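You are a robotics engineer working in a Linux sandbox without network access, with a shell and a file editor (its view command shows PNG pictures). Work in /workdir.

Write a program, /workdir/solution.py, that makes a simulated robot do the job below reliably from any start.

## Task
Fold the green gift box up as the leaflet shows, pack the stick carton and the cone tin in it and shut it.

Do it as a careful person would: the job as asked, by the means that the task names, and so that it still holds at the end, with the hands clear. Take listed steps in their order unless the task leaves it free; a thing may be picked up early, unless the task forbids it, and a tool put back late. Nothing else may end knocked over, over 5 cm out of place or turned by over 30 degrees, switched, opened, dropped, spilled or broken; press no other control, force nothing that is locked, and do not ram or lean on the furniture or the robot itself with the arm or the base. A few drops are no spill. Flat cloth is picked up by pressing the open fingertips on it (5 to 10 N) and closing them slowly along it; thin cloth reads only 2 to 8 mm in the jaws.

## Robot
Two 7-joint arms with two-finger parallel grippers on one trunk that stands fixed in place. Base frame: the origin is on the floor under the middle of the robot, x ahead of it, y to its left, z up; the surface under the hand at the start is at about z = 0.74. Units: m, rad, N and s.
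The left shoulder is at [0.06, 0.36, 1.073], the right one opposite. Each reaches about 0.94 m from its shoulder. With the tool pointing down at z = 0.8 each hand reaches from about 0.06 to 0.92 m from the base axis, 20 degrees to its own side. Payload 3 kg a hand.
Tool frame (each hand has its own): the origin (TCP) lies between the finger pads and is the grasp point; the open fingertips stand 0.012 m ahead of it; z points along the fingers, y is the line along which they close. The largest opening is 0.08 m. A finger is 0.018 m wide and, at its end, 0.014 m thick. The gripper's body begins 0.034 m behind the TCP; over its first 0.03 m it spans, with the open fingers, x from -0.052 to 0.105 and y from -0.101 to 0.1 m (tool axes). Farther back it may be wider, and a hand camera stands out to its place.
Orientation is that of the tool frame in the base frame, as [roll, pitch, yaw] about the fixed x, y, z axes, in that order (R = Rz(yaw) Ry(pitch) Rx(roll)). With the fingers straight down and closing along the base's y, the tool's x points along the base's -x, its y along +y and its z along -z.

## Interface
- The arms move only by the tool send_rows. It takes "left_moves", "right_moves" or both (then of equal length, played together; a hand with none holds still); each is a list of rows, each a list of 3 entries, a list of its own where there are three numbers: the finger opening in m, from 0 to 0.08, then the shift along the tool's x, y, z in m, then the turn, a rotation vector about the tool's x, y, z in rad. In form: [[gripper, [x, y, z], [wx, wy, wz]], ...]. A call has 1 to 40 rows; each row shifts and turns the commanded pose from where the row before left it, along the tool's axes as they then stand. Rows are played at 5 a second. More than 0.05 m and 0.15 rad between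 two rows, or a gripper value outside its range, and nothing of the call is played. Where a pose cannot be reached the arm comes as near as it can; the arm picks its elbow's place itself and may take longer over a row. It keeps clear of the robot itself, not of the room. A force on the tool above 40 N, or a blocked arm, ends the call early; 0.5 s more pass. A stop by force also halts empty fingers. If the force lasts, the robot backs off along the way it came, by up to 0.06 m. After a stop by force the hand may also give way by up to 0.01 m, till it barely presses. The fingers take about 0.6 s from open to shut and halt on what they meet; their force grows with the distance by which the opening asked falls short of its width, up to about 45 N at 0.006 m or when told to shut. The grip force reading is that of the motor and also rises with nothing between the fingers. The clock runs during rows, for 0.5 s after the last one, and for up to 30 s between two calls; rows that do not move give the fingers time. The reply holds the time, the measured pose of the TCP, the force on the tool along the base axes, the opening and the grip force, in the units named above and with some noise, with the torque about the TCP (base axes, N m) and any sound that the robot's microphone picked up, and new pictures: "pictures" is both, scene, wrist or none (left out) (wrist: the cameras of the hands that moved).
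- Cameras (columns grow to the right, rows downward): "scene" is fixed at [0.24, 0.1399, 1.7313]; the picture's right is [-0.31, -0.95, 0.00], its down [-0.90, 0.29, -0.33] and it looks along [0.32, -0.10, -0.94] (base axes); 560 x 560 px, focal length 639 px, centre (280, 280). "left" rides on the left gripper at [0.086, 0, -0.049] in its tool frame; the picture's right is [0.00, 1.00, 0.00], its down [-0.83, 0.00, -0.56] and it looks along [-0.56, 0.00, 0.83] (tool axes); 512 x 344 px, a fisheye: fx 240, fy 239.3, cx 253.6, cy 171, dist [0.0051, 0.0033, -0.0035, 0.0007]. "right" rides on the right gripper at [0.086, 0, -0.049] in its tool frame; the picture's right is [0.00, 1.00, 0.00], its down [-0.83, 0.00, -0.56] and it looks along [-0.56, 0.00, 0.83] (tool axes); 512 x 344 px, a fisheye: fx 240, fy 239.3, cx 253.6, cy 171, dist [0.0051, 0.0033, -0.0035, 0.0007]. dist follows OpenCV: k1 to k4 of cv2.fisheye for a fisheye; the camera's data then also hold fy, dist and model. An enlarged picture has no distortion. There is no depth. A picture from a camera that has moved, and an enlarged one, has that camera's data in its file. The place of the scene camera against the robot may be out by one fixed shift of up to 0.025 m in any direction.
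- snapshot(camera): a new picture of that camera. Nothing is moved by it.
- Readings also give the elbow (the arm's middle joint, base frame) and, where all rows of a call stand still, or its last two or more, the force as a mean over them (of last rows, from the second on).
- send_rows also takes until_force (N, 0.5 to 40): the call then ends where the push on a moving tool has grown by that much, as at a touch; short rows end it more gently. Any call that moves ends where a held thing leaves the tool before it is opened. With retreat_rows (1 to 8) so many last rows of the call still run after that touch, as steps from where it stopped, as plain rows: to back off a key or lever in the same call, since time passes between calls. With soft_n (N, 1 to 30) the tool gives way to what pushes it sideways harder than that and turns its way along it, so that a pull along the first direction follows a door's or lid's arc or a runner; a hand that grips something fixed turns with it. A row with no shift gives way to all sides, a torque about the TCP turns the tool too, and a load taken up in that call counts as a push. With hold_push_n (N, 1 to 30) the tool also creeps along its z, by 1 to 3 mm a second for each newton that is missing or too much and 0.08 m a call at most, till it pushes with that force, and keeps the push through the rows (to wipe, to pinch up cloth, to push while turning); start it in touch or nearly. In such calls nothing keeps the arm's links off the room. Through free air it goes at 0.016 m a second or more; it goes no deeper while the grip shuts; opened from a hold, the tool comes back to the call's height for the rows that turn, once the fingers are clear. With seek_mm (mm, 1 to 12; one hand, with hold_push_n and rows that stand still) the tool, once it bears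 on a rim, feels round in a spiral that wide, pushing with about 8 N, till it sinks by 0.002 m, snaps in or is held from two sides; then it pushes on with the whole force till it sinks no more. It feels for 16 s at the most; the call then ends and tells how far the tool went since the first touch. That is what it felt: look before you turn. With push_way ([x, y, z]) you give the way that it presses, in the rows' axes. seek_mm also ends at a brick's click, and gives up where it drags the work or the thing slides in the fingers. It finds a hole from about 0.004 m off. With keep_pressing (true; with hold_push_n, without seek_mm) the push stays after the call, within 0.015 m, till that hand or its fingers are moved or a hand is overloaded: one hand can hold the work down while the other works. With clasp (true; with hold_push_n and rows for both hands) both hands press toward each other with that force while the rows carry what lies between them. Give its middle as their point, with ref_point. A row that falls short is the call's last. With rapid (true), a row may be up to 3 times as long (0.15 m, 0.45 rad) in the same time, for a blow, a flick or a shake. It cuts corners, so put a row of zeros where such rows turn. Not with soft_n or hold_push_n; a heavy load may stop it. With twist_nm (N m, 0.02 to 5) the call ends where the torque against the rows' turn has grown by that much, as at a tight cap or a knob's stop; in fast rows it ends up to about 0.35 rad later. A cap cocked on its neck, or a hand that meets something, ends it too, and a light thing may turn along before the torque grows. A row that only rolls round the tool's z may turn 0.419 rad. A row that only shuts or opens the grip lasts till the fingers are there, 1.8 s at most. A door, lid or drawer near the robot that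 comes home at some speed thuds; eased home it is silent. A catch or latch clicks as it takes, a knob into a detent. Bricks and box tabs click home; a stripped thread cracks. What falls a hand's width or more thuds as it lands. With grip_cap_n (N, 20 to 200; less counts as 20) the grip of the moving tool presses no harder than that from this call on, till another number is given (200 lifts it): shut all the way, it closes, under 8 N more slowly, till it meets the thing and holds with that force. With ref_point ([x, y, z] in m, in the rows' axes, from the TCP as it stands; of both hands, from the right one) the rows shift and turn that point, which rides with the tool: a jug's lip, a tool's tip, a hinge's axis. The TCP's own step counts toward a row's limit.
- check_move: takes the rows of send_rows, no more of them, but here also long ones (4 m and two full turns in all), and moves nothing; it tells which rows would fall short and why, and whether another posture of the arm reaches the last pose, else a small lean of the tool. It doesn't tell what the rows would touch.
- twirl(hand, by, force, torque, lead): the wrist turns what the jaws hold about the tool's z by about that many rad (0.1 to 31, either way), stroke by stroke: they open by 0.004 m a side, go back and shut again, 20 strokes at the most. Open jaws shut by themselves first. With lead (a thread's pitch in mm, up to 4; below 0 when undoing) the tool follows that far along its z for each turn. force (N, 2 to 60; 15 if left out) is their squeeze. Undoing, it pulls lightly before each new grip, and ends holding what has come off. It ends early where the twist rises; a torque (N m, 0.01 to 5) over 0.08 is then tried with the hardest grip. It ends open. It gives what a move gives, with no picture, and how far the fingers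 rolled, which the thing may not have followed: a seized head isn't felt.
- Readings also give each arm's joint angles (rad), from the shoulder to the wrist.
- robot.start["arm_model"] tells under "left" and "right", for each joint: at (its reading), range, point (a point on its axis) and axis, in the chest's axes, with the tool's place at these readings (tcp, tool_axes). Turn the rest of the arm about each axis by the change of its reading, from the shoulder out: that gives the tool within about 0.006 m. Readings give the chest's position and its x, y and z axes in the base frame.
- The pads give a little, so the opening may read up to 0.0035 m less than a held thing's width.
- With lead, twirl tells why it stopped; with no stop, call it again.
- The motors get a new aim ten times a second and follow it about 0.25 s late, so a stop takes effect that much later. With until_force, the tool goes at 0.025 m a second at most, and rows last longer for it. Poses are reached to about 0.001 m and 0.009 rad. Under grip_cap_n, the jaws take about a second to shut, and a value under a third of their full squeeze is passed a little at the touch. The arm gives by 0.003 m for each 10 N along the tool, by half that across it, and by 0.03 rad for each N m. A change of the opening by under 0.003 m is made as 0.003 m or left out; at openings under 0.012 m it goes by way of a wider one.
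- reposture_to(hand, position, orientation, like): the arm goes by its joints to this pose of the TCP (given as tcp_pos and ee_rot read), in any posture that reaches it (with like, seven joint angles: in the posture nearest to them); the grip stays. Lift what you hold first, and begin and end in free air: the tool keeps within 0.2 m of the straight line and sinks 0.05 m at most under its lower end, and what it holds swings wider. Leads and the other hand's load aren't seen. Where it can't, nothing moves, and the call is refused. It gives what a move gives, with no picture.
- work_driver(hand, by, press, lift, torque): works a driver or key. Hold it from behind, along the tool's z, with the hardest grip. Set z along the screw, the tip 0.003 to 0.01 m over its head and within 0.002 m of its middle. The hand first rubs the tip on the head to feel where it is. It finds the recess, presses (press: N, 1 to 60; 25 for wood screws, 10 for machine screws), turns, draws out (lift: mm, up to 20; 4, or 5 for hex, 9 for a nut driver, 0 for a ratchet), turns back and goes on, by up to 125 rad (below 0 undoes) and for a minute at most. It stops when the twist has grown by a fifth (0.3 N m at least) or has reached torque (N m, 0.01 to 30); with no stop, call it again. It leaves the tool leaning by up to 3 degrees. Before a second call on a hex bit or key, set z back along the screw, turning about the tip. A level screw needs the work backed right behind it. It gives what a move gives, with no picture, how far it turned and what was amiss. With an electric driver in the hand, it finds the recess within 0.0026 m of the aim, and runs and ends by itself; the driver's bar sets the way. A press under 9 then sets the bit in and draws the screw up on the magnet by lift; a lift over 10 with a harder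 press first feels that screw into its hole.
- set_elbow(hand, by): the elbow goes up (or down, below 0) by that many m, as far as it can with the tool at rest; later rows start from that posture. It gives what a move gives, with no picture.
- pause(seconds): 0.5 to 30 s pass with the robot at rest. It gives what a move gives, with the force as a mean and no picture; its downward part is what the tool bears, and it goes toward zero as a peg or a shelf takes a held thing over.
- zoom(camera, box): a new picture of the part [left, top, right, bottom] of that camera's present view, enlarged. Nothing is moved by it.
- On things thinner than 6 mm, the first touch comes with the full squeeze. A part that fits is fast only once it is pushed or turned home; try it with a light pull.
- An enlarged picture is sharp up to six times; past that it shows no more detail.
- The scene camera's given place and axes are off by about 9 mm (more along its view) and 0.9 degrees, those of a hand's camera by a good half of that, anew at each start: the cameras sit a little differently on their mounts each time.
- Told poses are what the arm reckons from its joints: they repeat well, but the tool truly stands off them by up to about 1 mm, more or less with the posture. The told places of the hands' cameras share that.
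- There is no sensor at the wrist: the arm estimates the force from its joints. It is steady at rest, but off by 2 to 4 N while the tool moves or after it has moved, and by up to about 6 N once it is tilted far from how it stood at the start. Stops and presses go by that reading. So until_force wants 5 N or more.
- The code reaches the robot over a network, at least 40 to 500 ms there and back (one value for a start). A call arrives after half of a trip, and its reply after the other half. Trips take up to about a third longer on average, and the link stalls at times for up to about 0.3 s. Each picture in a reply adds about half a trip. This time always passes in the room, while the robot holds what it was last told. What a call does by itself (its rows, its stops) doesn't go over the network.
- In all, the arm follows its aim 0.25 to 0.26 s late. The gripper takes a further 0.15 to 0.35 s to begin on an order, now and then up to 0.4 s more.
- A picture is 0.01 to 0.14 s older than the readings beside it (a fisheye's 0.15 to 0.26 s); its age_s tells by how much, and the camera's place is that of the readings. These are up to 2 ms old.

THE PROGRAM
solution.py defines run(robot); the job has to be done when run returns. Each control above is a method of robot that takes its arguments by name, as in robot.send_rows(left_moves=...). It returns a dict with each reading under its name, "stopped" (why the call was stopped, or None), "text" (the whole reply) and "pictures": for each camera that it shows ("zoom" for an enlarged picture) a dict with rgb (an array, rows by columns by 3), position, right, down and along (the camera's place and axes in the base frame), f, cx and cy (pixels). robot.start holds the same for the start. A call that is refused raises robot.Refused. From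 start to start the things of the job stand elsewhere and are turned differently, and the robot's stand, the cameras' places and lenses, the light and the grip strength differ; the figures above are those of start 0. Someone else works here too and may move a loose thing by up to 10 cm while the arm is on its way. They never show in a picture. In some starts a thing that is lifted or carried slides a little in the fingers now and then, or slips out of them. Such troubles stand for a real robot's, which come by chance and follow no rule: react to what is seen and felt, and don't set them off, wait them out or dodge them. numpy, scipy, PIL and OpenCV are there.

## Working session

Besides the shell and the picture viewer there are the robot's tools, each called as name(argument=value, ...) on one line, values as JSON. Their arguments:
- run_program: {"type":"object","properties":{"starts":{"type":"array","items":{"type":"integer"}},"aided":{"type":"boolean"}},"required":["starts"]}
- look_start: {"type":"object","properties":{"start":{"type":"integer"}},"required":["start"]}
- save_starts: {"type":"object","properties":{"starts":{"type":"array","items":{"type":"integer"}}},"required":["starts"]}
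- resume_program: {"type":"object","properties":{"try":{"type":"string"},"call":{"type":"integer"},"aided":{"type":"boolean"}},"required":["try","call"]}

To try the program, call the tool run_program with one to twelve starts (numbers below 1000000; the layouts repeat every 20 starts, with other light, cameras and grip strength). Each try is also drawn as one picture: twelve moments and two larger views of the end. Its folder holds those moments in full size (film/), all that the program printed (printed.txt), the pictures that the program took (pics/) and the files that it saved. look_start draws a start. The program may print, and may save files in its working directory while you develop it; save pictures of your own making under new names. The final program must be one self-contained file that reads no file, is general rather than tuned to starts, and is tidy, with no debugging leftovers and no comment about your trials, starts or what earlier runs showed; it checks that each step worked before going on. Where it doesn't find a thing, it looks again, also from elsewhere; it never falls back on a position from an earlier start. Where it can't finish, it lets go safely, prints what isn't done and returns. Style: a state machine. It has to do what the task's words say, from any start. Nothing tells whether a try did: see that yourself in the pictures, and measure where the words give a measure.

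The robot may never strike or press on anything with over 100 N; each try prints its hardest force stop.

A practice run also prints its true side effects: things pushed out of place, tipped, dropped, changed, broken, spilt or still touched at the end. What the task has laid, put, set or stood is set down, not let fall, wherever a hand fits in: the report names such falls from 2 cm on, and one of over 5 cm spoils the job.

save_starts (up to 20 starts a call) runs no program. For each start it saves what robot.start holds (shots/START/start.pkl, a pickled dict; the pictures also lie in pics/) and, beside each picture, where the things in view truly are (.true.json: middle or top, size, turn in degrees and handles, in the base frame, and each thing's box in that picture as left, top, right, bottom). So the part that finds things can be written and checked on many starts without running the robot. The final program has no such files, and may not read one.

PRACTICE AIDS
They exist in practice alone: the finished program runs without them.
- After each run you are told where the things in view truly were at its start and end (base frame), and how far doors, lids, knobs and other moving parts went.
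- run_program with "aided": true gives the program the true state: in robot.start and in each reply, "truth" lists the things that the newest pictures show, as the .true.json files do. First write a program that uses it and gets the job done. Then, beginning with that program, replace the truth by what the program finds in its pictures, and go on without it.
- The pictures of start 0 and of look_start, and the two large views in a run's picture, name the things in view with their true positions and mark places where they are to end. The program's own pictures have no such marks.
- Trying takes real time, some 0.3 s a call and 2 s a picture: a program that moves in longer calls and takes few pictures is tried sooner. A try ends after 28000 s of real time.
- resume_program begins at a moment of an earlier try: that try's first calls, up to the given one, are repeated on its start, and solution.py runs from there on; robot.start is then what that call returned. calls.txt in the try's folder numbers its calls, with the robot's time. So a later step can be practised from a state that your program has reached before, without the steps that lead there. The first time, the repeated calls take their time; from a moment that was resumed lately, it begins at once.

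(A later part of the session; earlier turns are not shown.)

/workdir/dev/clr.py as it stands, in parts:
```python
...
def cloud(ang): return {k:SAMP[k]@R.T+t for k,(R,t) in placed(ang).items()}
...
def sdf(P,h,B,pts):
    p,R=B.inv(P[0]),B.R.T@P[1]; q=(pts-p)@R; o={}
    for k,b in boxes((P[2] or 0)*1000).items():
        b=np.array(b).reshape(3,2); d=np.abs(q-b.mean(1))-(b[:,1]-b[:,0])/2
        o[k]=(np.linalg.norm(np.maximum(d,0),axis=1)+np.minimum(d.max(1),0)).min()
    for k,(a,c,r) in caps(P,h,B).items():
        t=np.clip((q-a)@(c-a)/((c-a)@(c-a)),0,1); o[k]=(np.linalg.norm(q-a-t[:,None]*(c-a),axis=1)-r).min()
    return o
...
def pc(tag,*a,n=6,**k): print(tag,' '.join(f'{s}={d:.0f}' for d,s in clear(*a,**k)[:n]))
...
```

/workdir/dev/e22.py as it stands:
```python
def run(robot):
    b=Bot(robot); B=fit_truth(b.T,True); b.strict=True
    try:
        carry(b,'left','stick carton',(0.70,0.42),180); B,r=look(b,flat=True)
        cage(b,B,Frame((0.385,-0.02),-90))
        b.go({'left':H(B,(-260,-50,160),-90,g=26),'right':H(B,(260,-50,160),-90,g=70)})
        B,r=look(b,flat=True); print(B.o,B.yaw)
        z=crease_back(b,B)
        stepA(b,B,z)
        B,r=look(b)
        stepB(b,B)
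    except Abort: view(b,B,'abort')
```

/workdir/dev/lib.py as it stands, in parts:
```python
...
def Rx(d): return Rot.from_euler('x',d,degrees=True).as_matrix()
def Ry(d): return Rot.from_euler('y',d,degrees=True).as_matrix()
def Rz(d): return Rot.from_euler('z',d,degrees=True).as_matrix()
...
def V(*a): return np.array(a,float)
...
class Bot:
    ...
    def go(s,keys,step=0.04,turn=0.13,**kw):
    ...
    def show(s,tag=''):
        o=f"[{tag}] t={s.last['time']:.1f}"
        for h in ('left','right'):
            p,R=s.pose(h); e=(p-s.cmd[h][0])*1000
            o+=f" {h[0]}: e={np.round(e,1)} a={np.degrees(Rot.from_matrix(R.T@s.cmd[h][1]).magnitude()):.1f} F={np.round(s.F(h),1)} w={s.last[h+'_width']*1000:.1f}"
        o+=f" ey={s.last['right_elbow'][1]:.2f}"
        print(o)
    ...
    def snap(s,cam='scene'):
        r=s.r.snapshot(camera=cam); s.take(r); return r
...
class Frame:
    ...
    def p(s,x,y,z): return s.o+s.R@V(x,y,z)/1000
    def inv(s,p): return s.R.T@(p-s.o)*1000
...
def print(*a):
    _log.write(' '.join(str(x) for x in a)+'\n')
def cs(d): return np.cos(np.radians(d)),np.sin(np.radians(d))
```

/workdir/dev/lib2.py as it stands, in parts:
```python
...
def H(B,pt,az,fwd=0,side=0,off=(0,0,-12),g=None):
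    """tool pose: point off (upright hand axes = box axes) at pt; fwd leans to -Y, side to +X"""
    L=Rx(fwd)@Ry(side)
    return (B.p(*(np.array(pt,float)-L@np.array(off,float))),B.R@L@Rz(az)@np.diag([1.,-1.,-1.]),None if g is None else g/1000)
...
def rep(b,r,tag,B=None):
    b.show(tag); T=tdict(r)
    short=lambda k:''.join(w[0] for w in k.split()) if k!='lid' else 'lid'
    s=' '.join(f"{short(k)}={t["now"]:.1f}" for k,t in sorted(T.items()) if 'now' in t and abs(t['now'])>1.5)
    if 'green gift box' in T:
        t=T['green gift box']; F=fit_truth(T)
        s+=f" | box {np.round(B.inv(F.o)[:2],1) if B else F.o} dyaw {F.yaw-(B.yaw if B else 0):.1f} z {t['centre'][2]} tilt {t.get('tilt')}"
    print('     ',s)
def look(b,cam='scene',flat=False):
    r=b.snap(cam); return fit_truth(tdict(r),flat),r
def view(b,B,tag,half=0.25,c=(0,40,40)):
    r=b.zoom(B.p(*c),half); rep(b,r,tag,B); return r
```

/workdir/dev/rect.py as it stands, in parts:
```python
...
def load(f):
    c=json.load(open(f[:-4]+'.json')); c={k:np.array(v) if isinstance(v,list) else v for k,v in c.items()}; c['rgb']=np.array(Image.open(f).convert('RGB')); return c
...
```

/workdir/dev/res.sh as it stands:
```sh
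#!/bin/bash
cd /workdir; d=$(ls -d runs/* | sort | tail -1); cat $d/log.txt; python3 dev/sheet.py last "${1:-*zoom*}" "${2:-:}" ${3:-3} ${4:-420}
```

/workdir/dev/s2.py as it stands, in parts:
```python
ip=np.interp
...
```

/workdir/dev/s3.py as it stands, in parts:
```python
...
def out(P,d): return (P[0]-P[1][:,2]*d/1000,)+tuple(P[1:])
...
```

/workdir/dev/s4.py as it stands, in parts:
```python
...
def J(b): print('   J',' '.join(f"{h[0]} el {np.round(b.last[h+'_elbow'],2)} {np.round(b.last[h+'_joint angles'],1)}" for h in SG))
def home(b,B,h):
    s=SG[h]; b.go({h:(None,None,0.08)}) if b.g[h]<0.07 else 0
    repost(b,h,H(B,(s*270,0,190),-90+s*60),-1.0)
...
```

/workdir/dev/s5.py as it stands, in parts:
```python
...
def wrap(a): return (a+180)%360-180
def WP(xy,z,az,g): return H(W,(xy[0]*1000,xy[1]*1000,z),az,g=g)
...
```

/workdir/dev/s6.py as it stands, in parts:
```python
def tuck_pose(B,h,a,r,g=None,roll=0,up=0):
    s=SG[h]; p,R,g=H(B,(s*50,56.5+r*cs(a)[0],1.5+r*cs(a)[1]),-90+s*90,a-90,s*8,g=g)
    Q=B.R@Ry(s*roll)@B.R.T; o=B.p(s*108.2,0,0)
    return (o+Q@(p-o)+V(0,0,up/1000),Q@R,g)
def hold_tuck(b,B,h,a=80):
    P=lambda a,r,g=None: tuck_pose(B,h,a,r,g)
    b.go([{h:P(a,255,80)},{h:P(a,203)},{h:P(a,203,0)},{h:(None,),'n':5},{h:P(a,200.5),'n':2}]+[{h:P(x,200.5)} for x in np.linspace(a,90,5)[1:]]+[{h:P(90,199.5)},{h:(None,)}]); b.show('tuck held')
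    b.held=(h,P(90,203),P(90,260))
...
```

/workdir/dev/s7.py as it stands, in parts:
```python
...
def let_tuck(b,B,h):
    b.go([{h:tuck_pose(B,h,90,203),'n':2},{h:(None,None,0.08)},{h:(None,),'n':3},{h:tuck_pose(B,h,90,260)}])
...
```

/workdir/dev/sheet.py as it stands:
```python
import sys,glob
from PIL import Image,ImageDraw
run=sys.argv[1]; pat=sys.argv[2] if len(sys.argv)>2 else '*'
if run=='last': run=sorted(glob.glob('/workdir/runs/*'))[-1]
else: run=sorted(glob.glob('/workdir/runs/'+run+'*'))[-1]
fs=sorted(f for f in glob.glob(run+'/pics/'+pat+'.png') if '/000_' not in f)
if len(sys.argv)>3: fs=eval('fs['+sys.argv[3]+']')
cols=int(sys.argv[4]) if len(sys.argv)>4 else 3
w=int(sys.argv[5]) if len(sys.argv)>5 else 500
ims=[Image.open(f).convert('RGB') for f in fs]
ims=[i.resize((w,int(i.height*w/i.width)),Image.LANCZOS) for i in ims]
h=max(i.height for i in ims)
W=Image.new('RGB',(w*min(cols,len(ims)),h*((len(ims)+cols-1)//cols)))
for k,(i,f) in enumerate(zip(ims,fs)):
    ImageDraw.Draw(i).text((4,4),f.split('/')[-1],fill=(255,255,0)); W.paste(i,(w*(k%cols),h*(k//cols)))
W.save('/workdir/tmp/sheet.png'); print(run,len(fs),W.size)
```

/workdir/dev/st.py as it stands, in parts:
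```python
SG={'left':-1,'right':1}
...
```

```bash
cd /workdir/dev; cat > s8.py <<'E'
def fetch(b,h,name,shift_mm=0,tipz=8):
    def where():
        t=b.T[name]; az=180+wrap(2*(t['yaw']-90))/2-90 if 'carton' in name else 180
        return V(*t['centre'][:2])+shift_mm/1000*V(*cs(az)),az
    src,az=where(); b.go([{h:WP(src,130,az,80)},{h:WP(src,70,az,80)}]); b.snap(h); src,az=where()
    b.go([{h:WP(src,40,az,80)},{h:WP(src,24,az,80)},{h:WP(src,tipz,az,80),'n':3}])
    b.go([{h:(None,None,0.0)},{h:(None,),'n':5}],grip_cap_n=20); b.show('gripped')
    b.go([{h:WP(src,150,az,0)},{h:(None,),'n':3}]); b.show('lifted')
def item(b,B,name): t=b.T[name]; print('     ',name,np.round(B.inv(V(*t['centre'])),1),round(t['yaw']-B.yaw),t.get('tilt'))
def CP(B,k,g):
    x,y,z,fwd,side,yaw=k; R=Rz(yaw)@Rx(fwd)@Ry(side)@Rz(180)@np.diag([1.,-1.,-1.])
    return (B.p(*(V(x,y,z)-12*R[:,2])),B.R@R,g/1000)
E
cat > e34.py <<'E'
def run(robot):
    b=Bot(robot); b.strict=True; B,r=look(b); B=Frame((0.479,0.059),-90)
    try:
        b.go({'left':H(B,(-200,-30,260),-150,g=80),'right':H(B,(200,-20,150),-60,g=80)}); home(b,B,'left'); home(b,B,'right'); b.snap(); b.snap('left')
        h='right'; fetch(b,h,'cone tin')
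        P=lambda z,g=0: H(B,(40,-20,z),-90,0,-7,g=g)
        b.go([{h:P(130)},{h:P(30)},{h:P(14.5),'n':4},{h:(None,)}]); b.show('tin down'); b.snap(h); item(b,B,'cone tin')
        b.go([{h:P(14.5,60)},{h:(None,),'n':3},{h:P(130,60)}]); b.snap(h); item(b,B,'cone tin'); home(b,B,h)
        h='left'; fetch(b,h,'stick carton',-60,9); J(b)
        k=V(-62,3,67,38,24,0)
        b.go([{h:CP(B,(-200,-60,200,10,0,0),0)},{h:CP(B,k+V(0,-20,110,0,0,0),0)},{h:CP(B,k+V(0,0,30,0,0,0),0)},{h:CP(B,k,0),'n':6},{h:(None,)}]); b.show('carton down'); J(b); b.snap(h); item(b,B,'stick carton')
        b.go([{h:CP(B,k,44)},{h:(None,),'n':3},{h:CP(B,k+V(0,-20,110,0,0,0),44)}]); rep(b,b.snap(h),'packed',B); item(b,B,'stick carton'); item(b,B,'cone tin')
        b.go({h:H(B,(-200,-30,200),-150,g=80)}); home(b,B,h); view(b,B,'packed',half=0.18)
    except Abort: view(b,B,'abort')
E
python3 - <<'E'
import json;print([ (t['name'],t['yaw'],t['size'],{k:v for k,v in t.items() if k not in('name','yaw','size','centre','box')}) for t in json.load(open('/workdir/shots/3/pics/000_scene.true.json'))['things'] if 'green' not in t['name'] or 'inside' in t['name']])
E
./mk.sh st.py s2.py s3.py s4.py s5.py s6.py s7.py s8.py e34.py
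```

```text
[('stick carton', -108.0, [0.15, 0.036, 0.018], {'tilt': 0, 'foot_top_z': [0.74, 0.758]}), ('green gift box inside', -93.0, [0.172, 0.086], {'top': [0.418, 0.023, 0.743]}), ('cone tin', 101.0, [0.05, 0.05, 0.018], {'tilt': 0, 'foot_top_z': [0.74, 0.758]}), ('leaflet', -94.0, [0.42, 0.193, 0.265], {'tilt': 0, 'foot_top_z': [0.74, 1.005]})]
```

```bash
cd /workdir/dev; sed -i "s/180+wrap(2\*(t\['yaw'\]-90))\/2-90/180+wrap(2*(t['yaw']-180))\/2/" s8.py; sed -i "s/'stick carton',-60,9/'stick carton',60,9/" e34.py; ./mk.sh st.py s2.py s3.py s4.py s5.py s6.py s7.py s8.py e34.py
```

```text
(no output)
```

resume_program(try="068_start3", call=161, aided=true)

```text
start 3: the program ran to its end; ended at 433 s after 14 calls; force stops 1, the hardest at 40 N; side effects: gift mailer right roll is still touched; gift cones is still touched; picture: runs/069_start3/film.png
truly, at the start (base frame, m): green gift box middle [0.414, 0.024, 0.741], turned -93.0 degrees; stick carton middle [0.451, 0.382, 0.749], turned -108.0 degrees; green gift box inside top [0.418, 0.023, 0.743], turned -93.0 degrees; cone tin middle [0.603, -0.231, 0.749], turned 101.0 degrees; green gift box right lid wing middle [0.581, -0.104, 0.741], turned to 0.0 degrees (shut 90.0, open 0.0); green gift box right back ear middle [0.493, -0.11, 0.741], turned to 0.0 degrees (shut 90.0, open 0.0); green gift box right outer wall middle [0.407, -0.115, 0.741], turned to 0.0 degrees (shut 90.0, open 0.0); green gift box right wall top middle [0.405, -0.149, 0.741], turned to 0.0 degrees (shut 90.0, open 0.0); green gift box lid middle [0.586, 0.015, 0.741], turned to -0.0 degrees (shut 90.0, open 0.0); green gift box back wall middle [0.501, 0.019, 0.741], turned to -0.0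 degrees (shut 90.0, open 0.0); green gift box right inner wall middle [0.404, -0.182, 0.741], turned to 0.0 degrees (shut 90.0, open 0.0); green gift box tuck flap middle [0.668, 0.011, 0.741], turned to -0.0 degrees (shut 90.0, open 0.0); green gift box left lid wing middle [0.593, 0.134, 0.741], turned to 0.0 degrees (shut 90.0, open 0.0); green gift box left back ear middle [0.506, 0.149, 0.741], turned to 0.0 degrees (shut 90.0, open 0.0); leaflet middle [0.818, -0.014, 0.873], turned -94.0 degrees; green gift box left inner wall middle [0.424, 0.23, 0.741], turned to 0.0 degrees (shut 90.0, open 0.0)
truly, at the end (base frame, m): green gift box middle [0.479, 0.089, 0.741], turned -83.0 degrees; stick carton middle [0.699, 0.421, 0.749], turned 179.0 degrees; green gift box inside top [0.483, 0.089, 0.743], turned -83.0 degrees; cone tin middle [0.46, 0.021, 0.801], turned 101.0 degrees; green gift box right wall top middle [0.491, -0.016, 0.802], turned to 93.7 degrees (shut 90.0, open 0.0); green gift box right inner wall middle [0.49, -0.012, 0.772], turned to 85.6 degrees (shut 90.0, open 0.0); green gift box right outer wall middle [0.491, -0.019, 0.772], turned to 89.6 degrees (shut 90.0, open 0.0); green gift box front wall middle [0.422, 0.082, 0.772], turned to 89.3 degrees (shut 90.0, open 0.0); green gift box right lid wing middle [0.549, -0.023, 0.858], turned to 0.1 degrees (shut 90.0, open 0.0); green gift box back wall middle [0.535, 0.095, 0.772], turned to 89.4 degrees (shut 90.0, open 0.0); green gift box lid middle [0.536, 0.095, 0.857], turned to 0.5 degrees (shut 90.0, open 0.0); green gift box left lid wing middle [0.522, 0.214, 0.858], turned to -0.1 degrees (shut 90.0, open 0.0); green gift box tuck flap middle [0.536, 0.095, 0.939], turned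 to 0.5 degrees (shut 90.0, open 0.0); green gift box left wall top middle [0.467, 0.193, 0.803], turned to 87.8 degrees (shut 90.0, open 0.0); green gift box left inner wall middle [0.467, 0.19, 0.773], turned to 91.5 degrees (shut 90.0, open 0.0); green gift box left outer wall middle [0.467, 0.197, 0.772], turned to 89.5 degrees (shut 90.0, open 0.0)
truly, parts that move: green gift box right lid wing turns from 90 (shut) to 0 (open) degrees: 0 at the start, 0 to 0.1 on the way, 0.1 at the end; green gift box right back ear turns from 90 (shut) to 0 (open) degrees: 0 at the start, 0 to 90 on the way, 89.5 at the end; green gift box right outer wall turns from 90 (shut) to 0 (open) degrees: 0 at the start, 0 to 90.4 on the way, 89.6 at the end; green gift box right wall top turns from 90 (shut) to 0 (open) degrees: 0 at the start, 0 to 99.1 on the way, 93.7 at the end; green gift box lid turns from 90 (shut) to 0 (open) degrees: -0 at the start, -0.1 to 3.2 on the way, 0.5 at the end; green gift box back wall turns from 90 (shut) to 0 (open) degrees: -0 at the start, -0 to 89.4 on the way, 89.4 at the end; green gift box right inner wall turns from 90 (shut) to 0 (open) degrees: 0 at the start, 0 to 108.8 on the way, 85.6 at the end; green gift box tuck flap turns from 90 (shut) to 0 (open) degrees: -0 at the start, -0.1 to 1.5 on the way, 0.5 at the end
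```

```bash
cd /workdir/dev; ./res.sh '*' : 4 350; tail -2 ../runs/069*/calls.txt
```

```text
repost  [ 0.1 -0.2 -0.   2.6 -0.   0.7 -1. ] [0.09 0.36 1.4 ]
repost  [ 0.3 -0.1 -0.   2.6 -0.   0.7 -0.7] [ 0.11 -0.34  1.4 ]
[gripped] t=426.7 l: e=[ 0.2 -0.2  0. ] a=0.0 F=[ 1.8 -0.6  0.8] w=80.0 r: e=[-0.2 -0.7 -0.5] a=0.5 F=[-1.1  1.3 -0.4] w=48.8 ey=-0.29
[lifted] t=429.0 l: e=[ 0.2 -0.3  0. ] a=0.0 F=[1.3 0.8 0.2] w=80.0 r: e=[-0.3 -0.7  0.1] a=0.5 F=[-0.1  0.4 -0.9] w=48.8 ey=-0.31
NOTE stopped in row 12 (right hand): the force on the tool passed its limit at 40 N (the readings are from after the stop); the commanded pose is now the measured one
[ABORT] t=432.2 l: e=[0. 0. 0.] a=0.0 F=[0.4 0.4 0. ] w=80.0 r: e=[0. 0. 0.] a=0.0 F=[-2.3 -1.   4.9] w=48.8 ey=-0.21
[abort] t=432.2 l: e=[0. 0. 0.] a=0.0 F=[0.4 0.4 0. ] w=80.0 r: e=[0. 0. 0.] a=0.0 F=[-2.3 -1.   4.9] w=48.8 ey=-0.21
      bw=89.4 fw=89.3 low=89.5 lwt=87.8 riw=85.6 row=89.6 rwt=93.7 | box [-29.6   0. ] dyaw 6.4 z 0.741 tilt 0
/workdir/runs/069_start3 7 (1400, 700)
174 432.5 s snapshot
175 433.1 s zoom
```

```bash
cd /workdir/dev; sed -i "s/b.go(\[{h:P(130)},{h:P(30)}/b.go([{h:H(B,(270,-40,150),-90,g=0)},{h:H(B,(40,-40,130),-90,g=0)},{h:P(100)},{h:P(30)}/" e34.py; ./mk.sh st.py s2.py s3.py s4.py s5.py s6.py s7.py s8.py e34.py
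```

```text
(no output)
```

resume_program(try="068_start3", call=161, aided=true)

```text
start 3: the program ran to its end; ended at 469 s after 30 calls; force stops 0; side effects: stick carton was let fall 3 cm into its place; picture: runs/070_start3/film.png
truly, at the start (base frame, m): green gift box middle [0.414, 0.024, 0.741], turned -93.0 degrees; stick carton middle [0.451, 0.382, 0.749], turned -108.0 degrees; green gift box inside top [0.418, 0.023, 0.743], turned -93.0 degrees; cone tin middle [0.603, -0.231, 0.749], turned 101.0 degrees; green gift box right lid wing middle [0.581, -0.104, 0.741], turned to 0.0 degrees (shut 90.0, open 0.0); green gift box right back ear middle [0.493, -0.11, 0.741], turned to 0.0 degrees (shut 90.0, open 0.0); green gift box right outer wall middle [0.407, -0.115, 0.741], turned to 0.0 degrees (shut 90.0, open 0.0); green gift box right wall top middle [0.405, -0.149, 0.741], turned to 0.0 degrees (shut 90.0, open 0.0); green gift box lid middle [0.586, 0.015, 0.741], turned to -0.0 degrees (shut 90.0, open 0.0); green gift box back wall middle [0.501, 0.019, 0.741], turned to -0.0 degrees (shut 90.0, open 0.0); green gift box right inner wall middle [0.404, -0.182, 0.741], turned to 0.0 degrees (shut 90.0, open 0.0); green gift box tuck flap middle [0.668, 0.011, 0.741], turned to -0.0 degrees (shut 90.0, open 0.0); green gift box left lid wing middle [0.593, 0.134, 0.741], turned to 0.0 degrees (shut 90.0, open 0.0); green gift box left back ear middle [0.506, 0.149, 0.741], turned to 0.0 degrees (shut 90.0, open 0.0); leaflet middle [0.818, -0.014, 0.873], turned -94.0 degrees; green gift box left inner wall middle [0.424, 0.23, 0.741], turned to 0.0 degrees (shut 90.0, open 0.0)
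truly, at the end (base frame, m): green gift box middle [0.479, 0.059, 0.741], turned -90.0 degrees; stick carton middle [0.502, 0.073, 0.752], turned 101.0 degrees; green gift box inside top [0.483, 0.059, 0.743], turned -90.0 degrees; cone tin middle [0.461, 0.019, 0.752], turned 101.0 degrees; green gift box left lid wing middle [0.537, 0.178, 0.858], turned to -0.1 degrees (shut 90.0, open 0.0); green gift box right lid wing middle [0.537, -0.06, 0.858], turned to 0.1 degrees (shut 90.0, open 0.0); green gift box right wall top middle [0.48, -0.046, 0.803], turned to 89.3 degrees (shut 90.0, open 0.0); green gift box left wall top middle [0.479, 0.164, 0.803], turned to 87.8 degrees (shut 90.0, open 0.0); green gift box right outer wall middle [0.48, -0.05, 0.772], turned to 89.5 degrees (shut 90.0, open 0.0); green gift box left outer wall middle [0.479, 0.167, 0.772], turned to 89.5 degrees (shut 90.0, open 0.0); green gift box left inner wall middle [0.479, 0.16, 0.773], turned to 91.5 degrees (shut 90.0, open 0.0); green gift box right inner wall middle [0.48, -0.043, 0.773], turned to 90.1 degrees (shut 90.0, open 0.0); green gift box right back ear middle [0.512, -0.046, 0.771], turned to 89.5 degrees (shut 90.0, open 0.0); green gift box tuck flap middle [0.537, 0.059, 0.939], turned to 0.5 degrees (shut 90.0, open 0.0); green gift box lid middle [0.537, 0.059, 0.857], turned to 0.4 degrees (shut 90.0, open 0.0); green gift box front wall middle [0.423, 0.059, 0.772], turned to 89.2 degrees (shut 90.0, open 0.0)
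truly, parts that move: green gift box right lid wing turns from 90 (shut) to 0 (open) degrees: 0 at the start, 0 to 0.1 on the way, 0.1 at the end; green gift box right back ear turns from 90 (shut) to 0 (open) degrees: 0 at the start, 0 to 89.5 on the way, 89.5 at the end; green gift box right outer wall turns from 90 (shut) to 0 (open) degrees: 0 at the start, 0 to 89.5 on the way, 89.5 at the end; green gift box right wall top turns from 90 (shut) to 0 (open) degrees: 0 at the start, 0 to 89.3 on the way, 89.3 at the end; green gift box lid turns from 90 (shut) to 0 (open) degrees: -0 at the start, -0 to 0.4 on the way, 0.4 at the end; green gift box back wall turns from 90 (shut) to 0 (open) degrees: -0 at the start, -0 to 89.3 on the way, 89.3 at the end; green gift box right inner wall turns from 90 (shut) to 0 (open) degrees: 0 at the start, 0 to 90.1 on the way, 90.1 at the end; green gift box tuck flap turns from 90 (shut) to 0 (open) degrees: -0 at the start, -0 to 0.5 on the way, 0.5 at the end
```

```bash
cd /workdir/dev; ./res.sh '*' : 4 350; tail -2 ../runs/070*/calls.txt
```

```text
repost  [ 0.1 -0.2 -0.   2.6 -0.   0.7 -1. ] [0.09 0.36 1.4 ]
repost  [ 0.3 -0.1  0.   2.6 -0.   0.7 -0.7] [ 0.11 -0.34  1.4 ]
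[gripped] t=426.6 l: e=[ 0.1 -0.1 -0.1] a=0.1 F=[ 2.4 -0.9 -0.2] w=80.0 r: e=[-0.4  0.7 -0.1] a=0.3 F=[-1.7  0.9  0.1] w=48.8 ey=-0.29
[lifted] t=428.9 l: e=[ 0.1 -0.2 -0.1] a=0.1 F=[ 1.1  0.7 -0.9] w=80.0 r: e=[-0.7  0.4 -0.1] a=0.3 F=[-0.3  1.1 -0.6] w=48.8 ey=-0.32
[tin down] t=433.6 l: e=[ 0.3  0.  -0.1] a=0.1 F=[-0.7  1.  -1. ] w=80.0 r: e=[0.5 0.9 1.2] a=0.3 F=[ 0.2 -0.1 -0.4] w=48.8 ey=-0.20
      cone tin [ 39. -19.  17.] 191 7
      cone tin [ 40. -19.  12.] 191 0
repost  [ 0.3 -0.1  0.   2.6  0.   0.7 -0.7] [ 0.11 -0.34  1.4 ]
[gripped] t=451.1 l: e=[ 0.6 -0.9 -0.3] a=0.1 F=[-1.1  0.1 -0.8] w=34.7 r: e=[ 0.1  0.4 -0.1] a=0.1 F=[-1.5  0.6 -0.2] w=80.0 ey=-0.34
[lifted] t=453.4 l: e=[ 0.5 -0.  -0.6] a=0.2 F=[ 0.9  1.1 -2.4] w=34.7 r: e=[ 0.1  0.4 -0.2] a=0.1 F=[0.4 0.5 0.9] w=80.0 ey=-0.34
   J l el [0.24 0.37 1.35] [ 0.   0.3 -0.1  2.1  0.1  0.7 -0.2] r el [ 0.11 -0.34  1.4 ] [ 0.3 -0.1  0.   2.6  0.   0.7 -0.7]
[carton down] t=459.8 l: e=[-1.1 -0.8 -0.1] a=0.3 F=[ 0.2 -0.5  0.8] w=34.7 r: e=[ 0.2  0.3 -0.2] a=0.1 F=[ 0.3  0.8 -0.4] w=80.0 ey=-0.34
   J l el [0.26 0.32 1.33] [-0.1  0.5  0.8  2.4 -1.6  1.   0.5] r el [ 0.11 -0.34  1.4 ] [ 0.3 -0.1  0.   2.6  0.   0.7 -0.7]
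      stick carton [-7. 17. 49.] 195 44
[packed] t=463.0 l: e=[ 0.  -0.3 -0.3] a=0.3 F=[ 1.8  0.1 -0.5] w=44.1 r: e=[ 0.4  0.4 -0.3] a=0.1 F=[-0.3 -0.1 -0.7] w=80.0 ey=-0.34
      bw=89.3 fw=89.2 liw=91.5 low=89.5 lwt=87.8 riw=90.1 row=89.5 rwt=89.3 | box [-0.   0.4] dyaw 0.2 z 0.741 tilt 0
      stick carton [-14.  23.  12.] 191 0
      cone tin [ 40. -18.  12.] 191 0
repost  [ 0.1 -0.2 -0.   2.6  0.   0.7 -1. ] [0.09 0.36 1.4 ]
[packed] t=467.4 l: e=[0. 0. 0.] a=0.0 F=[-1.9 -0.2  0.4] w=80.0 r: e=[ 0.4  0.4 -0.2] a=0.1 F=[-0.6  0.4 -0.5] w=80.0 ey=-0.34
      fw=89.2 liw=91.5 low=89.5 lwt=87.8 rbe=89.5 riw=90.1 row=89.5 rwt=89.3 | box [-0.1  0.4] dyaw 0.2 z 0.741 tilt 0
/workdir/runs/070_start3 12 (1400, 1050)
190 467.8 s snapshot
191 468.3 s zoom
```

View /workdir/tmp/sheet.png

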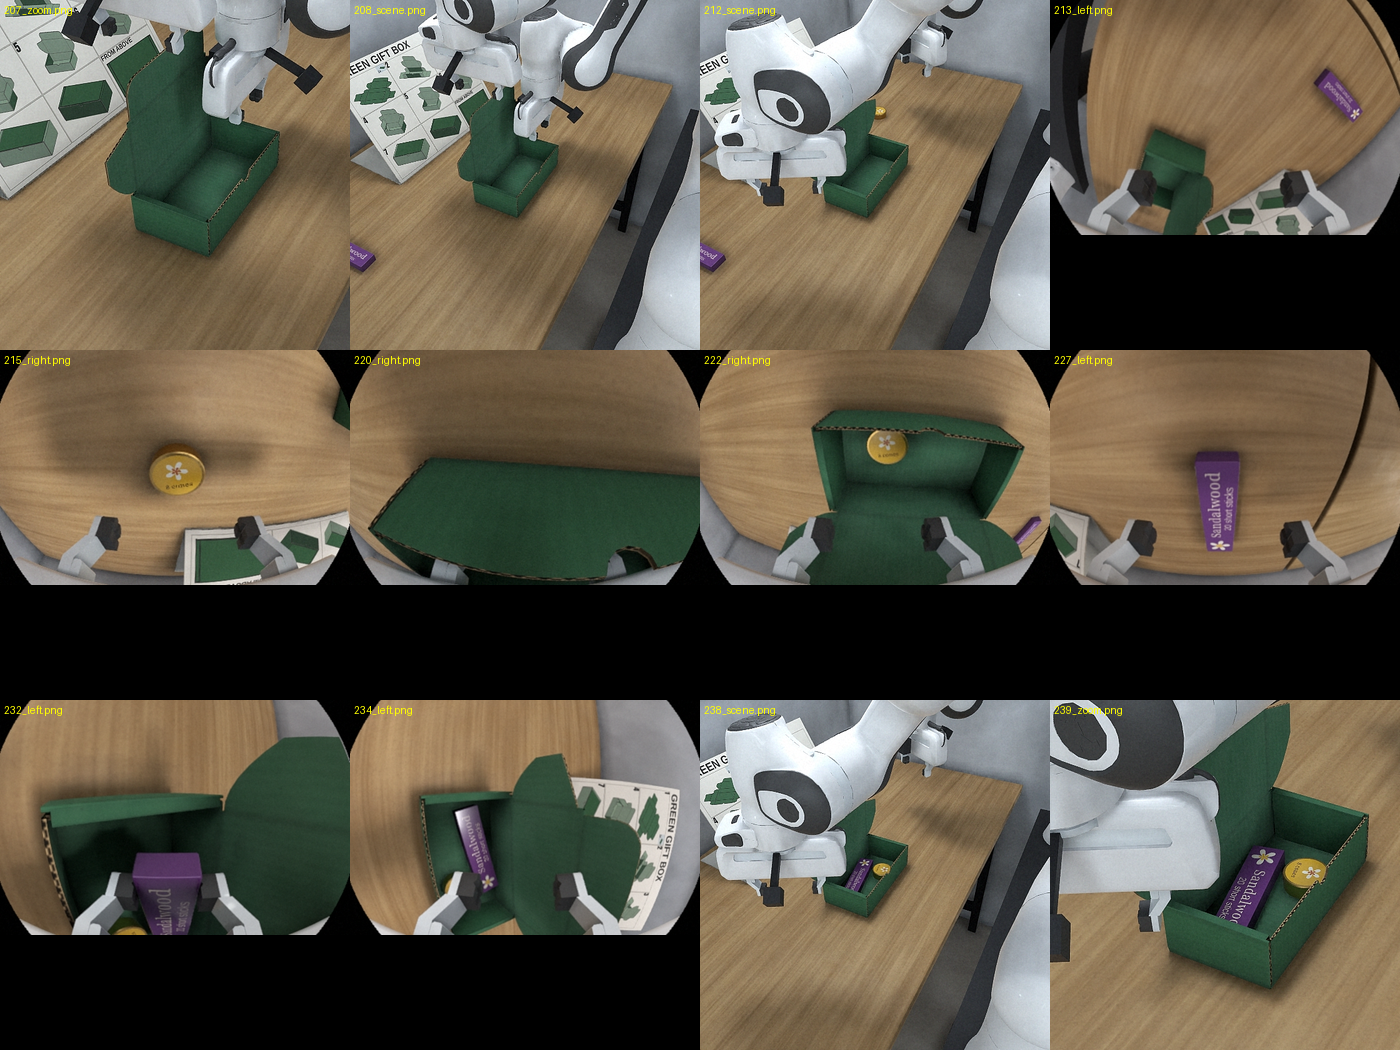

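```bash
cd /workdir/dev; cat > s9.py <<'E'
def wing_pose(B,s,e,k,g=0):
    az,fwd,side,zt,rho=k
    R=Rx(fwd)@Ry(s*side)@Rz(-90+s*(az+90))@np.diag([1.,-1.,-1.])
    c,sn=cs(e); D=V(s*c,-sn,0); N=V(s*sn,c,0)
    sup=9*abs(N@R[:,0])+(7 if g else 14)*abs(N@R[:,1])
    t=V(s*97,56.5,zt)+rho*D+(1.5+sup)*N
    return (B.p(*(t-12*R[:,2]+(s*(g/2+7)*R[:,1] if g else 0))),B.R@R,g/1000)
E
cat > c8.py <<'E'
exec(open('/workdir/dev/clr.py').read())
for f in ('s3.py','s4.py','s6.py','s9.py'): exec(open('/workdir/dev/'+f).read())
B=Frame((0.48,0.06),-90)
from scipy.optimize import minimize
ang={'bw':89.3,'fw':89.3,'lid':0.5}
for n in 'lr': ang.update({n+'be':90,n+'fe':90,n+'ow':90,n+'wt':90,n+'iw':90})
L=tuck_pose(B,'left',90,200,0)
for g in (0,80):
  k0=V(0,-12,30,125,40)
  for e in (-10,20,50,80,110,140,165):
    ang['rlw']=e; C=cloud(ang); oth=np.concatenate([C[k] for k in ('lid','tf','rwt','fw')])
    def f(k):
        P=wing_pose(B,1,e,k,g); d=sdf(P,'right',B,oth); w=sdf(P,'right',B,C['rlw'])
        N=V(cs(e)[1],cs(e)[0],0); tilt=-(B.R.T@P[1])[:,2]@N
        return sum(max(0,12-x)**2 for x in d.values())+0.5*sum(max(0,9-x)**2 for q,x in w.items() if not(q[:3]=='tip' and (g==0 or q=='tip-')))+0.004*np.sum((k[:3]-k0[:3])**2)+0.05*(k[3]-125)**2+0.3*(k[4]-38)**2+300*max(0,0.2-tilt)**2+0.02*max(0,25-k[2])**2
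    r=minimize(f,k0,method='Powell',options=dict(maxfev=400,xtol=0.5)); k0=r.x
    pc(f'g={g} e={e} {np.round(r.x)}',B,ang,{'right':wing_pose(B,1,e,r.x,g),'left':L},skip=[('rlw','tip'),('tf','tip'),('tf','mid'),('tf','up')])
E
time python3 c8.py
```

```text
g=0 e=-10 [  9. -46.  25. 124.  39.] r.mid+/rlw=6
g=0 e=20 [  9. -46.  25. 125.  38.] r.mid+/rlw=10
g=0 e=50 [  9. -46.  25. 125.  38.] 
g=0 e=80 [  6. -56.  30. 125.  38.] 
g=0 e=110 [  0. -61.  44. 125.  38.] r.mid-/rlw=7
g=0 e=140 [ -6. -64.  74. 125.  38.] r.mid-/rlw=7
g=0 e=165 [  43. -119.  103.  126.   35.] r.mid-/rlw=7 r.tip-/lid=9 r.body/row=9 r.body/rwt=9 r.mid-/lid=10
g=80 e=-10 [  0. -18.  28. 125.  38.] 
g=80 e=20 [  0. -18.  28. 125.  38.] 
g=80 e=50 [  0. -18.  28. 125.  38.] 
g=80 e=80 [  0. -18.  28. 125.  38.] r.mid-/rlw=10
g=80 e=110 [ -8. -19.  37. 125.  38.] r.mid-/rlw=7
g=80 e=140 [-30.  -0.  51. 124.  38.] r.mid-/rlw=7
g=80 e=165 [-56.  33.  50. 124.  37.] r.mid-/rlw=7
real	0m11.127s
user	0m11.078s
sys	0m0.116s
```

```bash
cd /workdir/dev; python3 - <<'E'
s=open('c8.py').read()
s=s.replace("for g in (0,80):","for g in (0,):").replace("    ang['rlw']=e;","    k0=V(ip(e,[0,165],[-10,-85]),ip(e,[0,50,165],[-20,-15,30]),ip(e,[0,80,165],[35,35,20]),125,38)\n    ang['rlw']=e;").replace("0.004*","0.02*").replace("0.02*max(0,25-k[2])**2","0")
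open('c8.py','w').write(s)
E
python3 c8.py
```

```text
g=0 e=-10 [-13. -28.  29. 134.  38.] r.mid+/rlw=6
g=0 e=20 [-19. -24.  35. 131.  39.] r.mid+/rlw=7
g=0 e=50 [-32. -17.  38. 126.  38.] r.mid+/rlw=7
g=0 e=80 [-46.  -3.  37. 126.  38.] r.mid+/rlw=7
g=0 e=110 [-60.   9.  31. 126.  38.] r.mid+/rlw=7
g=0 e=140 [-76.  27.  25. 125.  38.] r.mid+/rlw=10
g=0 e=165 [-90.  39.  13. 125.  38.] 
```

```bash
cd /workdir/dev; cat >> s9.py <<'E'
def wing(b,B,h,top=165,wait=5):
    s=SG[h]; K=np.array([[-13,-26,30,130,38],[-32,-17,38,127,38],[-60,9,31,126,38],[-88,35,15,125,38]]).T
    E=lambda e: wing_pose(B,s,e,[ip(e,[-10,50,110,165],k) for k in K])
    def M(tag,ks): rep(b,b.go(ks,pictures='wrist'),tag,B)
    b.go([{h:H(B,(s*260,60,190),-90+s*70,g=0)},{h:out(E(-35),90)},{h:out(E(-30),30)},{h:E(-25)},{h:E(-5)}])
    M('wing 40',[{h:E(e)} for e in (3,10,18,28,40,40)])
    M('wing 130',[{h:E(e)} for e in (53,67,82,96,110,121,130,130)])
    M('wing top',[{h:E(e)} for e in list(np.linspace(130,top,6)[1:])+[top,top]]); J(b)
    b.r.pause(seconds=wait)
    M('wing rest',[{h:E(e)} for e in (145,125,105,85,65,45)]+[{h:out(E(45),100)}])
def lid_pose(B,h,a,r,g=None):
    s=SG[h]; return H(B,(s*50,56.5-r*cs(a)[1],62.7+r*cs(a)[0]),-90+s*90,a,s*8,g=g)
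E
cat > e35.py <<'E'
def run(robot):
    b=Bot(robot); b.strict=True; B=Frame((0.479,0.059),-90)
    try:
        h='left'; b.go({h:H(B,(-160,0,280),-165,0,-10,g=80)}); hold_tuck(b,B,h,89)
        for a0,a1 in ((0,-10),(-10,-20),(-20,-30),(-30,-40),(-40,-20),(-20,0)):
            b.go([{h:lid_pose(B,h,a,138.5)} for a in list(np.linspace(a0,a1,6)[1:])+[a1]]); view(b,B,f'lid {a1}')
        let_tuck(b,B,h); view(b,B,'free')
    except Abort: view(b,B,'abort')
E
cat > e36.py <<'E'
def run(robot):
    b=Bot(robot); b.strict=True; B=Frame((0.479,0.059),-90)
    try:
        for h,o in (('right','left'),('left','right')):
            s=SG[o]; b.go({o:H(B,(s*160,0,280),-90+s*75,0,s*10,g=80)}); hold_tuck(b,B,o,89)
            wing(b,B,h); b.go({h:H(B,(-s*260,0,200),-90-s*70,g=80)})
            let_tuck(b,B,o); b.go({o:H(B,(s*220,0,280),-90+s*75,0,s*10,g=80)}); home(b,B,o); home(b,B,h); view(b,B,'wing done')
    except Abort: view(b,B,'abort')
E
./mk.sh st.py s2.py s3.py s4.py s5.py s6.py s7.py s8.py s9.py e35.py
```

```text
(no output)
```

resume_program(try="070_start3", call=191, aided=true)

```text
start 3: the program ran to its end; ended at 498 s after 17 calls; force stops 0; side effects: stick carton was let fall 3 cm into its place; picture: runs/071_start3/film.png
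truly, at the start (base frame, m): green gift box middle [0.414, 0.024, 0.741], turned -93.0 degrees; stick carton middle [0.451, 0.382, 0.749], turned -108.0 degrees; green gift box inside top [0.418, 0.023, 0.743], turned -93.0 degrees; cone tin middle [0.603, -0.231, 0.749], turned 101.0 degrees; green gift box right lid wing middle [0.581, -0.104, 0.741], turned to 0.0 degrees (shut 90.0, open 0.0); green gift box right back ear middle [0.493, -0.11, 0.741], turned to 0.0 degrees (shut 90.0, open 0.0); green gift box right outer wall middle [0.407, -0.115, 0.741], turned to 0.0 degrees (shut 90.0, open 0.0); green gift box right wall top middle [0.405, -0.149, 0.741], turned to 0.0 degrees (shut 90.0, open 0.0); green gift box lid middle [0.586, 0.015, 0.741], turned to -0.0 degrees (shut 90.0, open 0.0); green gift box back wall middle [0.501, 0.019, 0.741], turned to -0.0 degrees (shut 90.0, open 0.0); green gift box right inner wall middle [0.404, -0.182, 0.741], turned to 0.0 degrees (shut 90.0, open 0.0); green gift box tuck flap middle [0.668, 0.011, 0.741], turned to -0.0 degrees (shut 90.0, open 0.0); green gift box left lid wing middle [0.593, 0.134, 0.741], turned to 0.0 degrees (shut 90.0, open 0.0); green gift box left back ear middle [0.506, 0.149, 0.741], turned to 0.0 degrees (shut 90.0, open 0.0); leaflet middle [0.818, -0.014, 0.873], turned -94.0 degrees; green gift box left inner wall middle [0.424, 0.23, 0.741], turned to 0.0 degrees (shut 90.0, open 0.0)
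truly, at the end (base frame, m): green gift box middle [0.466, 0.06, 0.741], turned -90.0 degrees; stick carton middle [0.503, 0.078, 0.752], turned 90.0 degrees; green gift box inside top [0.47, 0.06, 0.743], turned -90.0 degrees; cone tin middle [0.46, 0.02, 0.752], turned 104.0 degrees; green gift box tuck flap middle [0.527, 0.06, 0.939], turned to 0.5 degrees (shut 90.0, open 0.0); green gift box lid middle [0.525, 0.06, 0.857], turned to -1.0 degrees (shut 90.0, open 0.0); green gift box left lid wing middle [0.525, 0.179, 0.858], turned to -0.1 degrees (shut 90.0, open 0.0); green gift box right lid wing middle [0.524, -0.06, 0.858], turned to 0.1 degrees (shut 90.0, open 0.0); green gift box right wall top middle [0.466, -0.045, 0.803], turned to 89.2 degrees (shut 90.0, open 0.0); green gift box left wall top middle [0.467, 0.165, 0.803], turned to 87.8 degrees (shut 90.0, open 0.0); green gift box right outer wall middle [0.466, -0.049, 0.772], turned to 89.5 degrees (shut 90.0, open 0.0); green gift box right back ear middle [0.498, -0.045, 0.771], turned to 89.5 degrees (shut 90.0, open 0.0); green gift box right inner wall middle [0.466, -0.042, 0.773], turned to 90.1 degrees (shut 90.0, open 0.0); green gift box back wall middle [0.523, 0.06, 0.772], turned to 89.5 degrees (shut 90.0, open 0.0); green gift box left inner wall middle [0.467, 0.161, 0.773], turned to 91.5 degrees (shut 90.0, open 0.0); green gift box left outer wall middle [0.467, 0.168, 0.772], turned to 89.5 degrees (shut 90.0, open 0.0)
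truly, parts that move: green gift box right lid wing turns from 90 (shut) to 0 (open) degrees: 0 at the start, 0 to 0.1 on the way, 0.1 at the end; green gift box right back ear turns from 90 (shut) to 0 (open) degrees: 0 at the start, 0 to 89.5 on the way, 89.5 at the end; green gift box right outer wall turns from 90 (shut) to 0 (open) degrees: 0 at the start, 0 to 89.5 on the way, 89.5 at the end; green gift box right wall top turns from 90 (shut) to 0 (open) degrees: 0 at the start, 0 to 89.3 on the way, 89.2 at the end; green gift box lid turns from 90 (shut) to 0 (open) degrees: -0 at the start, -8.9 to 0.5 on the way, -1 at the end; green gift box back wall turns from 90 (shut) to 0 (open) degrees: -0 at the start, -0 to 89.5 on the way, 89.5 at the end; green gift box right inner wall turns from 90 (shut) to 0 (open) degrees: 0 at the start, 0 to 90.1 on the way, 90.1 at the end; green gift box tuck flap turns from 90 (shut) to 0 (open) degrees: -0 at the start, -7.1 to 5.7 on the way, 0.5 at the end
```

```bash
cd /workdir/dev; ./res.sh '*zoom' : 4 350 | sed 's/ r: e=.*//; s/l[a-z]*w=[-0-9.]* //g'; ./mk.sh st.py s2.py s3.py s4.py s5.py s6.py s7.py s8.py s9.py e36.py
```

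```text
[tuck held] t=478.4 l: e=[1.  0.4 2.9] a=0.3 F=[1.9 0.  5.3] w=2.7
[lid -10] t=480.5 l: e=[0.7 0.3 3.2] a=0.3 F=[-0.4 -0.6  8.1] w=2.7
      bw=89.5 fw=89.3 lbe=89.5 lwt=87.8 lid=-2.8 row=89.5 rwt=89.2 tf=-2.3 | box [-0.   0.6] dyaw 0.2 z 0.746 tilt 4
[lid -20] t=483.6 l: e=[1.5 0.4 4.8] a=0.1 F=[2.1 2.7 9. ] w=2.7
      bw=89.5 lbe=89.5 lwt=87.8 lid=-4.9 rfe=89.5 row=89.5 rwt=89.2 tf=-5.1 | box [0.1 1.1] dyaw 0.2 z 0.75 tilt 9
[lid -30] t=486.3 l: e=[2.9 0.8 6.7] a=0.4 F=[ 5.3  1.7 15.6] w=2.7
      bw=89.5 lbe=89.5 lwt=87.8 lid=-8.9 rfe=89.5 row=89.5 rwt=89.2 tf=-7.1 | box [0.3 1.4] dyaw 0.3 z 0.754 tilt 13
[lid -40] t=488.9 l: e=[-0.8  0.2 -0.8] a=0.1 F=[-0.5  1.3  0. ] w=2.7
      bw=89.5 lbe=89.5 lwt=87.8 lid=-3.1 rfe=89.5 row=89.5 rwt=89.2 tf=-5.0 | box [  1.3 -19.4] dyaw 0.3 z 0.77 tilt 31
[lid -20] t=491.5 l: e=[-1.3  0.2 -0.1] a=0.2 F=[2.  0.6 1.6] w=2.7
      bw=89.5 lbe=89.5 lwt=87.8 lid=-2.7 rfe=89.5 row=89.5 rwt=89.2 | box [  0.3 -17.9] dyaw 0.3 z 0.758 tilt 17
[lid 0] t=494.1 l: e=[-2.   0.1  1.7] a=0.3 F=[-0.4 -0.5  4. ] w=2.7
      bw=89.5 fw=89.4 lbe=89.5 lwt=87.8 row=89.5 rwt=89.2 tf=5.7 | box [  0.2 -20. ] dyaw 0.0 z 0.746 tilt 5
[free] t=497.7 l: e=[-1.2  0.4 -1.3] a=0.4 F=[ 1.6  1.2 -1.6] w=80.0
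      bw=89.5 lbe=89.5 lwt=87.8 rbe=89.5 rfe=89.5 riw=90.1 row=89.5 rwt=89.2 | box [ -1.1 -12.8] dyaw -0.1 z 0.741 tilt 0
/workdir/runs/071_start3 8 (1400, 700)
```

resume_program(try="070_start3", call=191, aided=true)

```text
start 3: the program ran to its end; ended at 560 s after 29 calls; force stops 0; side effects: stick carton was let fall 3 cm into its place; picture: runs/072_start3/film.png
truly, at the start (base frame, m): green gift box middle [0.414, 0.024, 0.741], turned -93.0 degrees; stick carton middle [0.451, 0.382, 0.749], turned -108.0 degrees; green gift box inside top [0.418, 0.023, 0.743], turned -93.0 degrees; cone tin middle [0.603, -0.231, 0.749], turned 101.0 degrees; green gift box right lid wing middle [0.581, -0.104, 0.741], turned to 0.0 degrees (shut 90.0, open 0.0); green gift box right back ear middle [0.493, -0.11, 0.741], turned to 0.0 degrees (shut 90.0, open 0.0); green gift box right outer wall middle [0.407, -0.115, 0.741], turned to 0.0 degrees (shut 90.0, open 0.0); green gift box right wall top middle [0.405, -0.149, 0.741], turned to 0.0 degrees (shut 90.0, open 0.0); green gift box lid middle [0.586, 0.015, 0.741], turned to -0.0 degrees (shut 90.0, open 0.0); green gift box back wall middle [0.501, 0.019, 0.741], turned to -0.0 degrees (shut 90.0, open 0.0); green gift box right inner wall middle [0.404, -0.182, 0.741], turned to 0.0 degrees (shut 90.0, open 0.0); green gift box tuck flap middle [0.668, 0.011, 0.741], turned to -0.0 degrees (shut 90.0, open 0.0); green gift box left lid wing middle [0.593, 0.134, 0.741], turned to 0.0 degrees (shut 90.0, open 0.0); green gift box left back ear middle [0.506, 0.149, 0.741], turned to 0.0 degrees (shut 90.0, open 0.0); leaflet middle [0.818, -0.014, 0.873], turned -94.0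 degrees; green gift box left inner wall middle [0.424, 0.23, 0.741], turned to 0.0 degrees (shut 90.0, open 0.0)
truly, at the end (base frame, m): green gift box middle [0.48, 0.06, 0.741], turned -90.0 degrees; stick carton middle [0.502, 0.074, 0.752], turned 101.0 degrees; green gift box inside top [0.484, 0.06, 0.743], turned -90.0 degrees; cone tin middle [0.461, 0.02, 0.752], turned 101.0 degrees; green gift box left lid wing middle [0.514, 0.154, 0.858], turned to 96.0 degrees (shut 90.0, open 0.0); green gift box right lid wing middle [0.513, -0.035, 0.858], turned to 96.4 degrees (shut 90.0, open 0.0); green gift box left wall top middle [0.48, 0.165, 0.803], turned to 87.8 degrees (shut 90.0, open 0.0); green gift box right wall top middle [0.479, -0.045, 0.803], turned to 89.2 degrees (shut 90.0, open 0.0); green gift box left outer wall middle [0.48, 0.169, 0.772], turned to 89.5 degrees (shut 90.0, open 0.0); green gift box right outer wall middle [0.479, -0.049, 0.772], turned to 89.5 degrees (shut 90.0, open 0.0); green gift box left inner wall middle [0.48, 0.161, 0.773], turned to 91.5 degrees (shut 90.0, open 0.0); green gift box right inner wall middle [0.479, -0.041, 0.773], turned to 90.1 degrees (shut 90.0, open 0.0); green gift box right back ear middle [0.511, -0.045, 0.771], turned to 89.5 degrees (shut 90.0, open 0.0); green gift box tuck flap middle [0.536, 0.06, 0.939], turned to -0.1 degrees (shut 90.0, open 0.0); green gift box lid middle [0.536, 0.06, 0.857], turned to 0.1 degrees (shut 90.0, open 0.0); green gift box front wall middle [0.423, 0.06, 0.772], turned to 89.5 degrees (shut 90.0, open 0.0)
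truly, parts that move: green gift box right lid wing turns from 90 (shut) to 0 (open) degrees: 0 at the start, 0 to 163.6 on the way, 96.4 at the end; green gift box right back ear turns from 90 (shut) to 0 (open) degrees: 0 at the start, 0 to 89.5 on the way, 89.5 at the end; green gift box right outer wall turns from 90 (shut) to 0 (open) degrees: 0 at the start, 0 to 89.5 on the way, 89.5 at the end; green gift box right wall top turns from 90 (shut) to 0 (open) degrees: 0 at the start, 0 to 89.3 on the way, 89.2 at the end; green gift box lid turns from 90 (shut) to 0 (open) degrees: -0 at the start, -0.5 to 0.5 on the way, 0.1 at the end; green gift box back wall turns from 90 (shut) to 0 (open) degrees: -0 at the start, -0 to 90 on the way, 90 at the end; green gift box right inner wall turns from 90 (shut) to 0 (open) degrees: 0 at the start, 0 to 90.1 on the way, 90.1 at the end; green gift box tuck flap turns from 90 (shut) to 0 (open) degrees: -0 at the start, -0.4 to 1 on the way, -0.1 at the end
```

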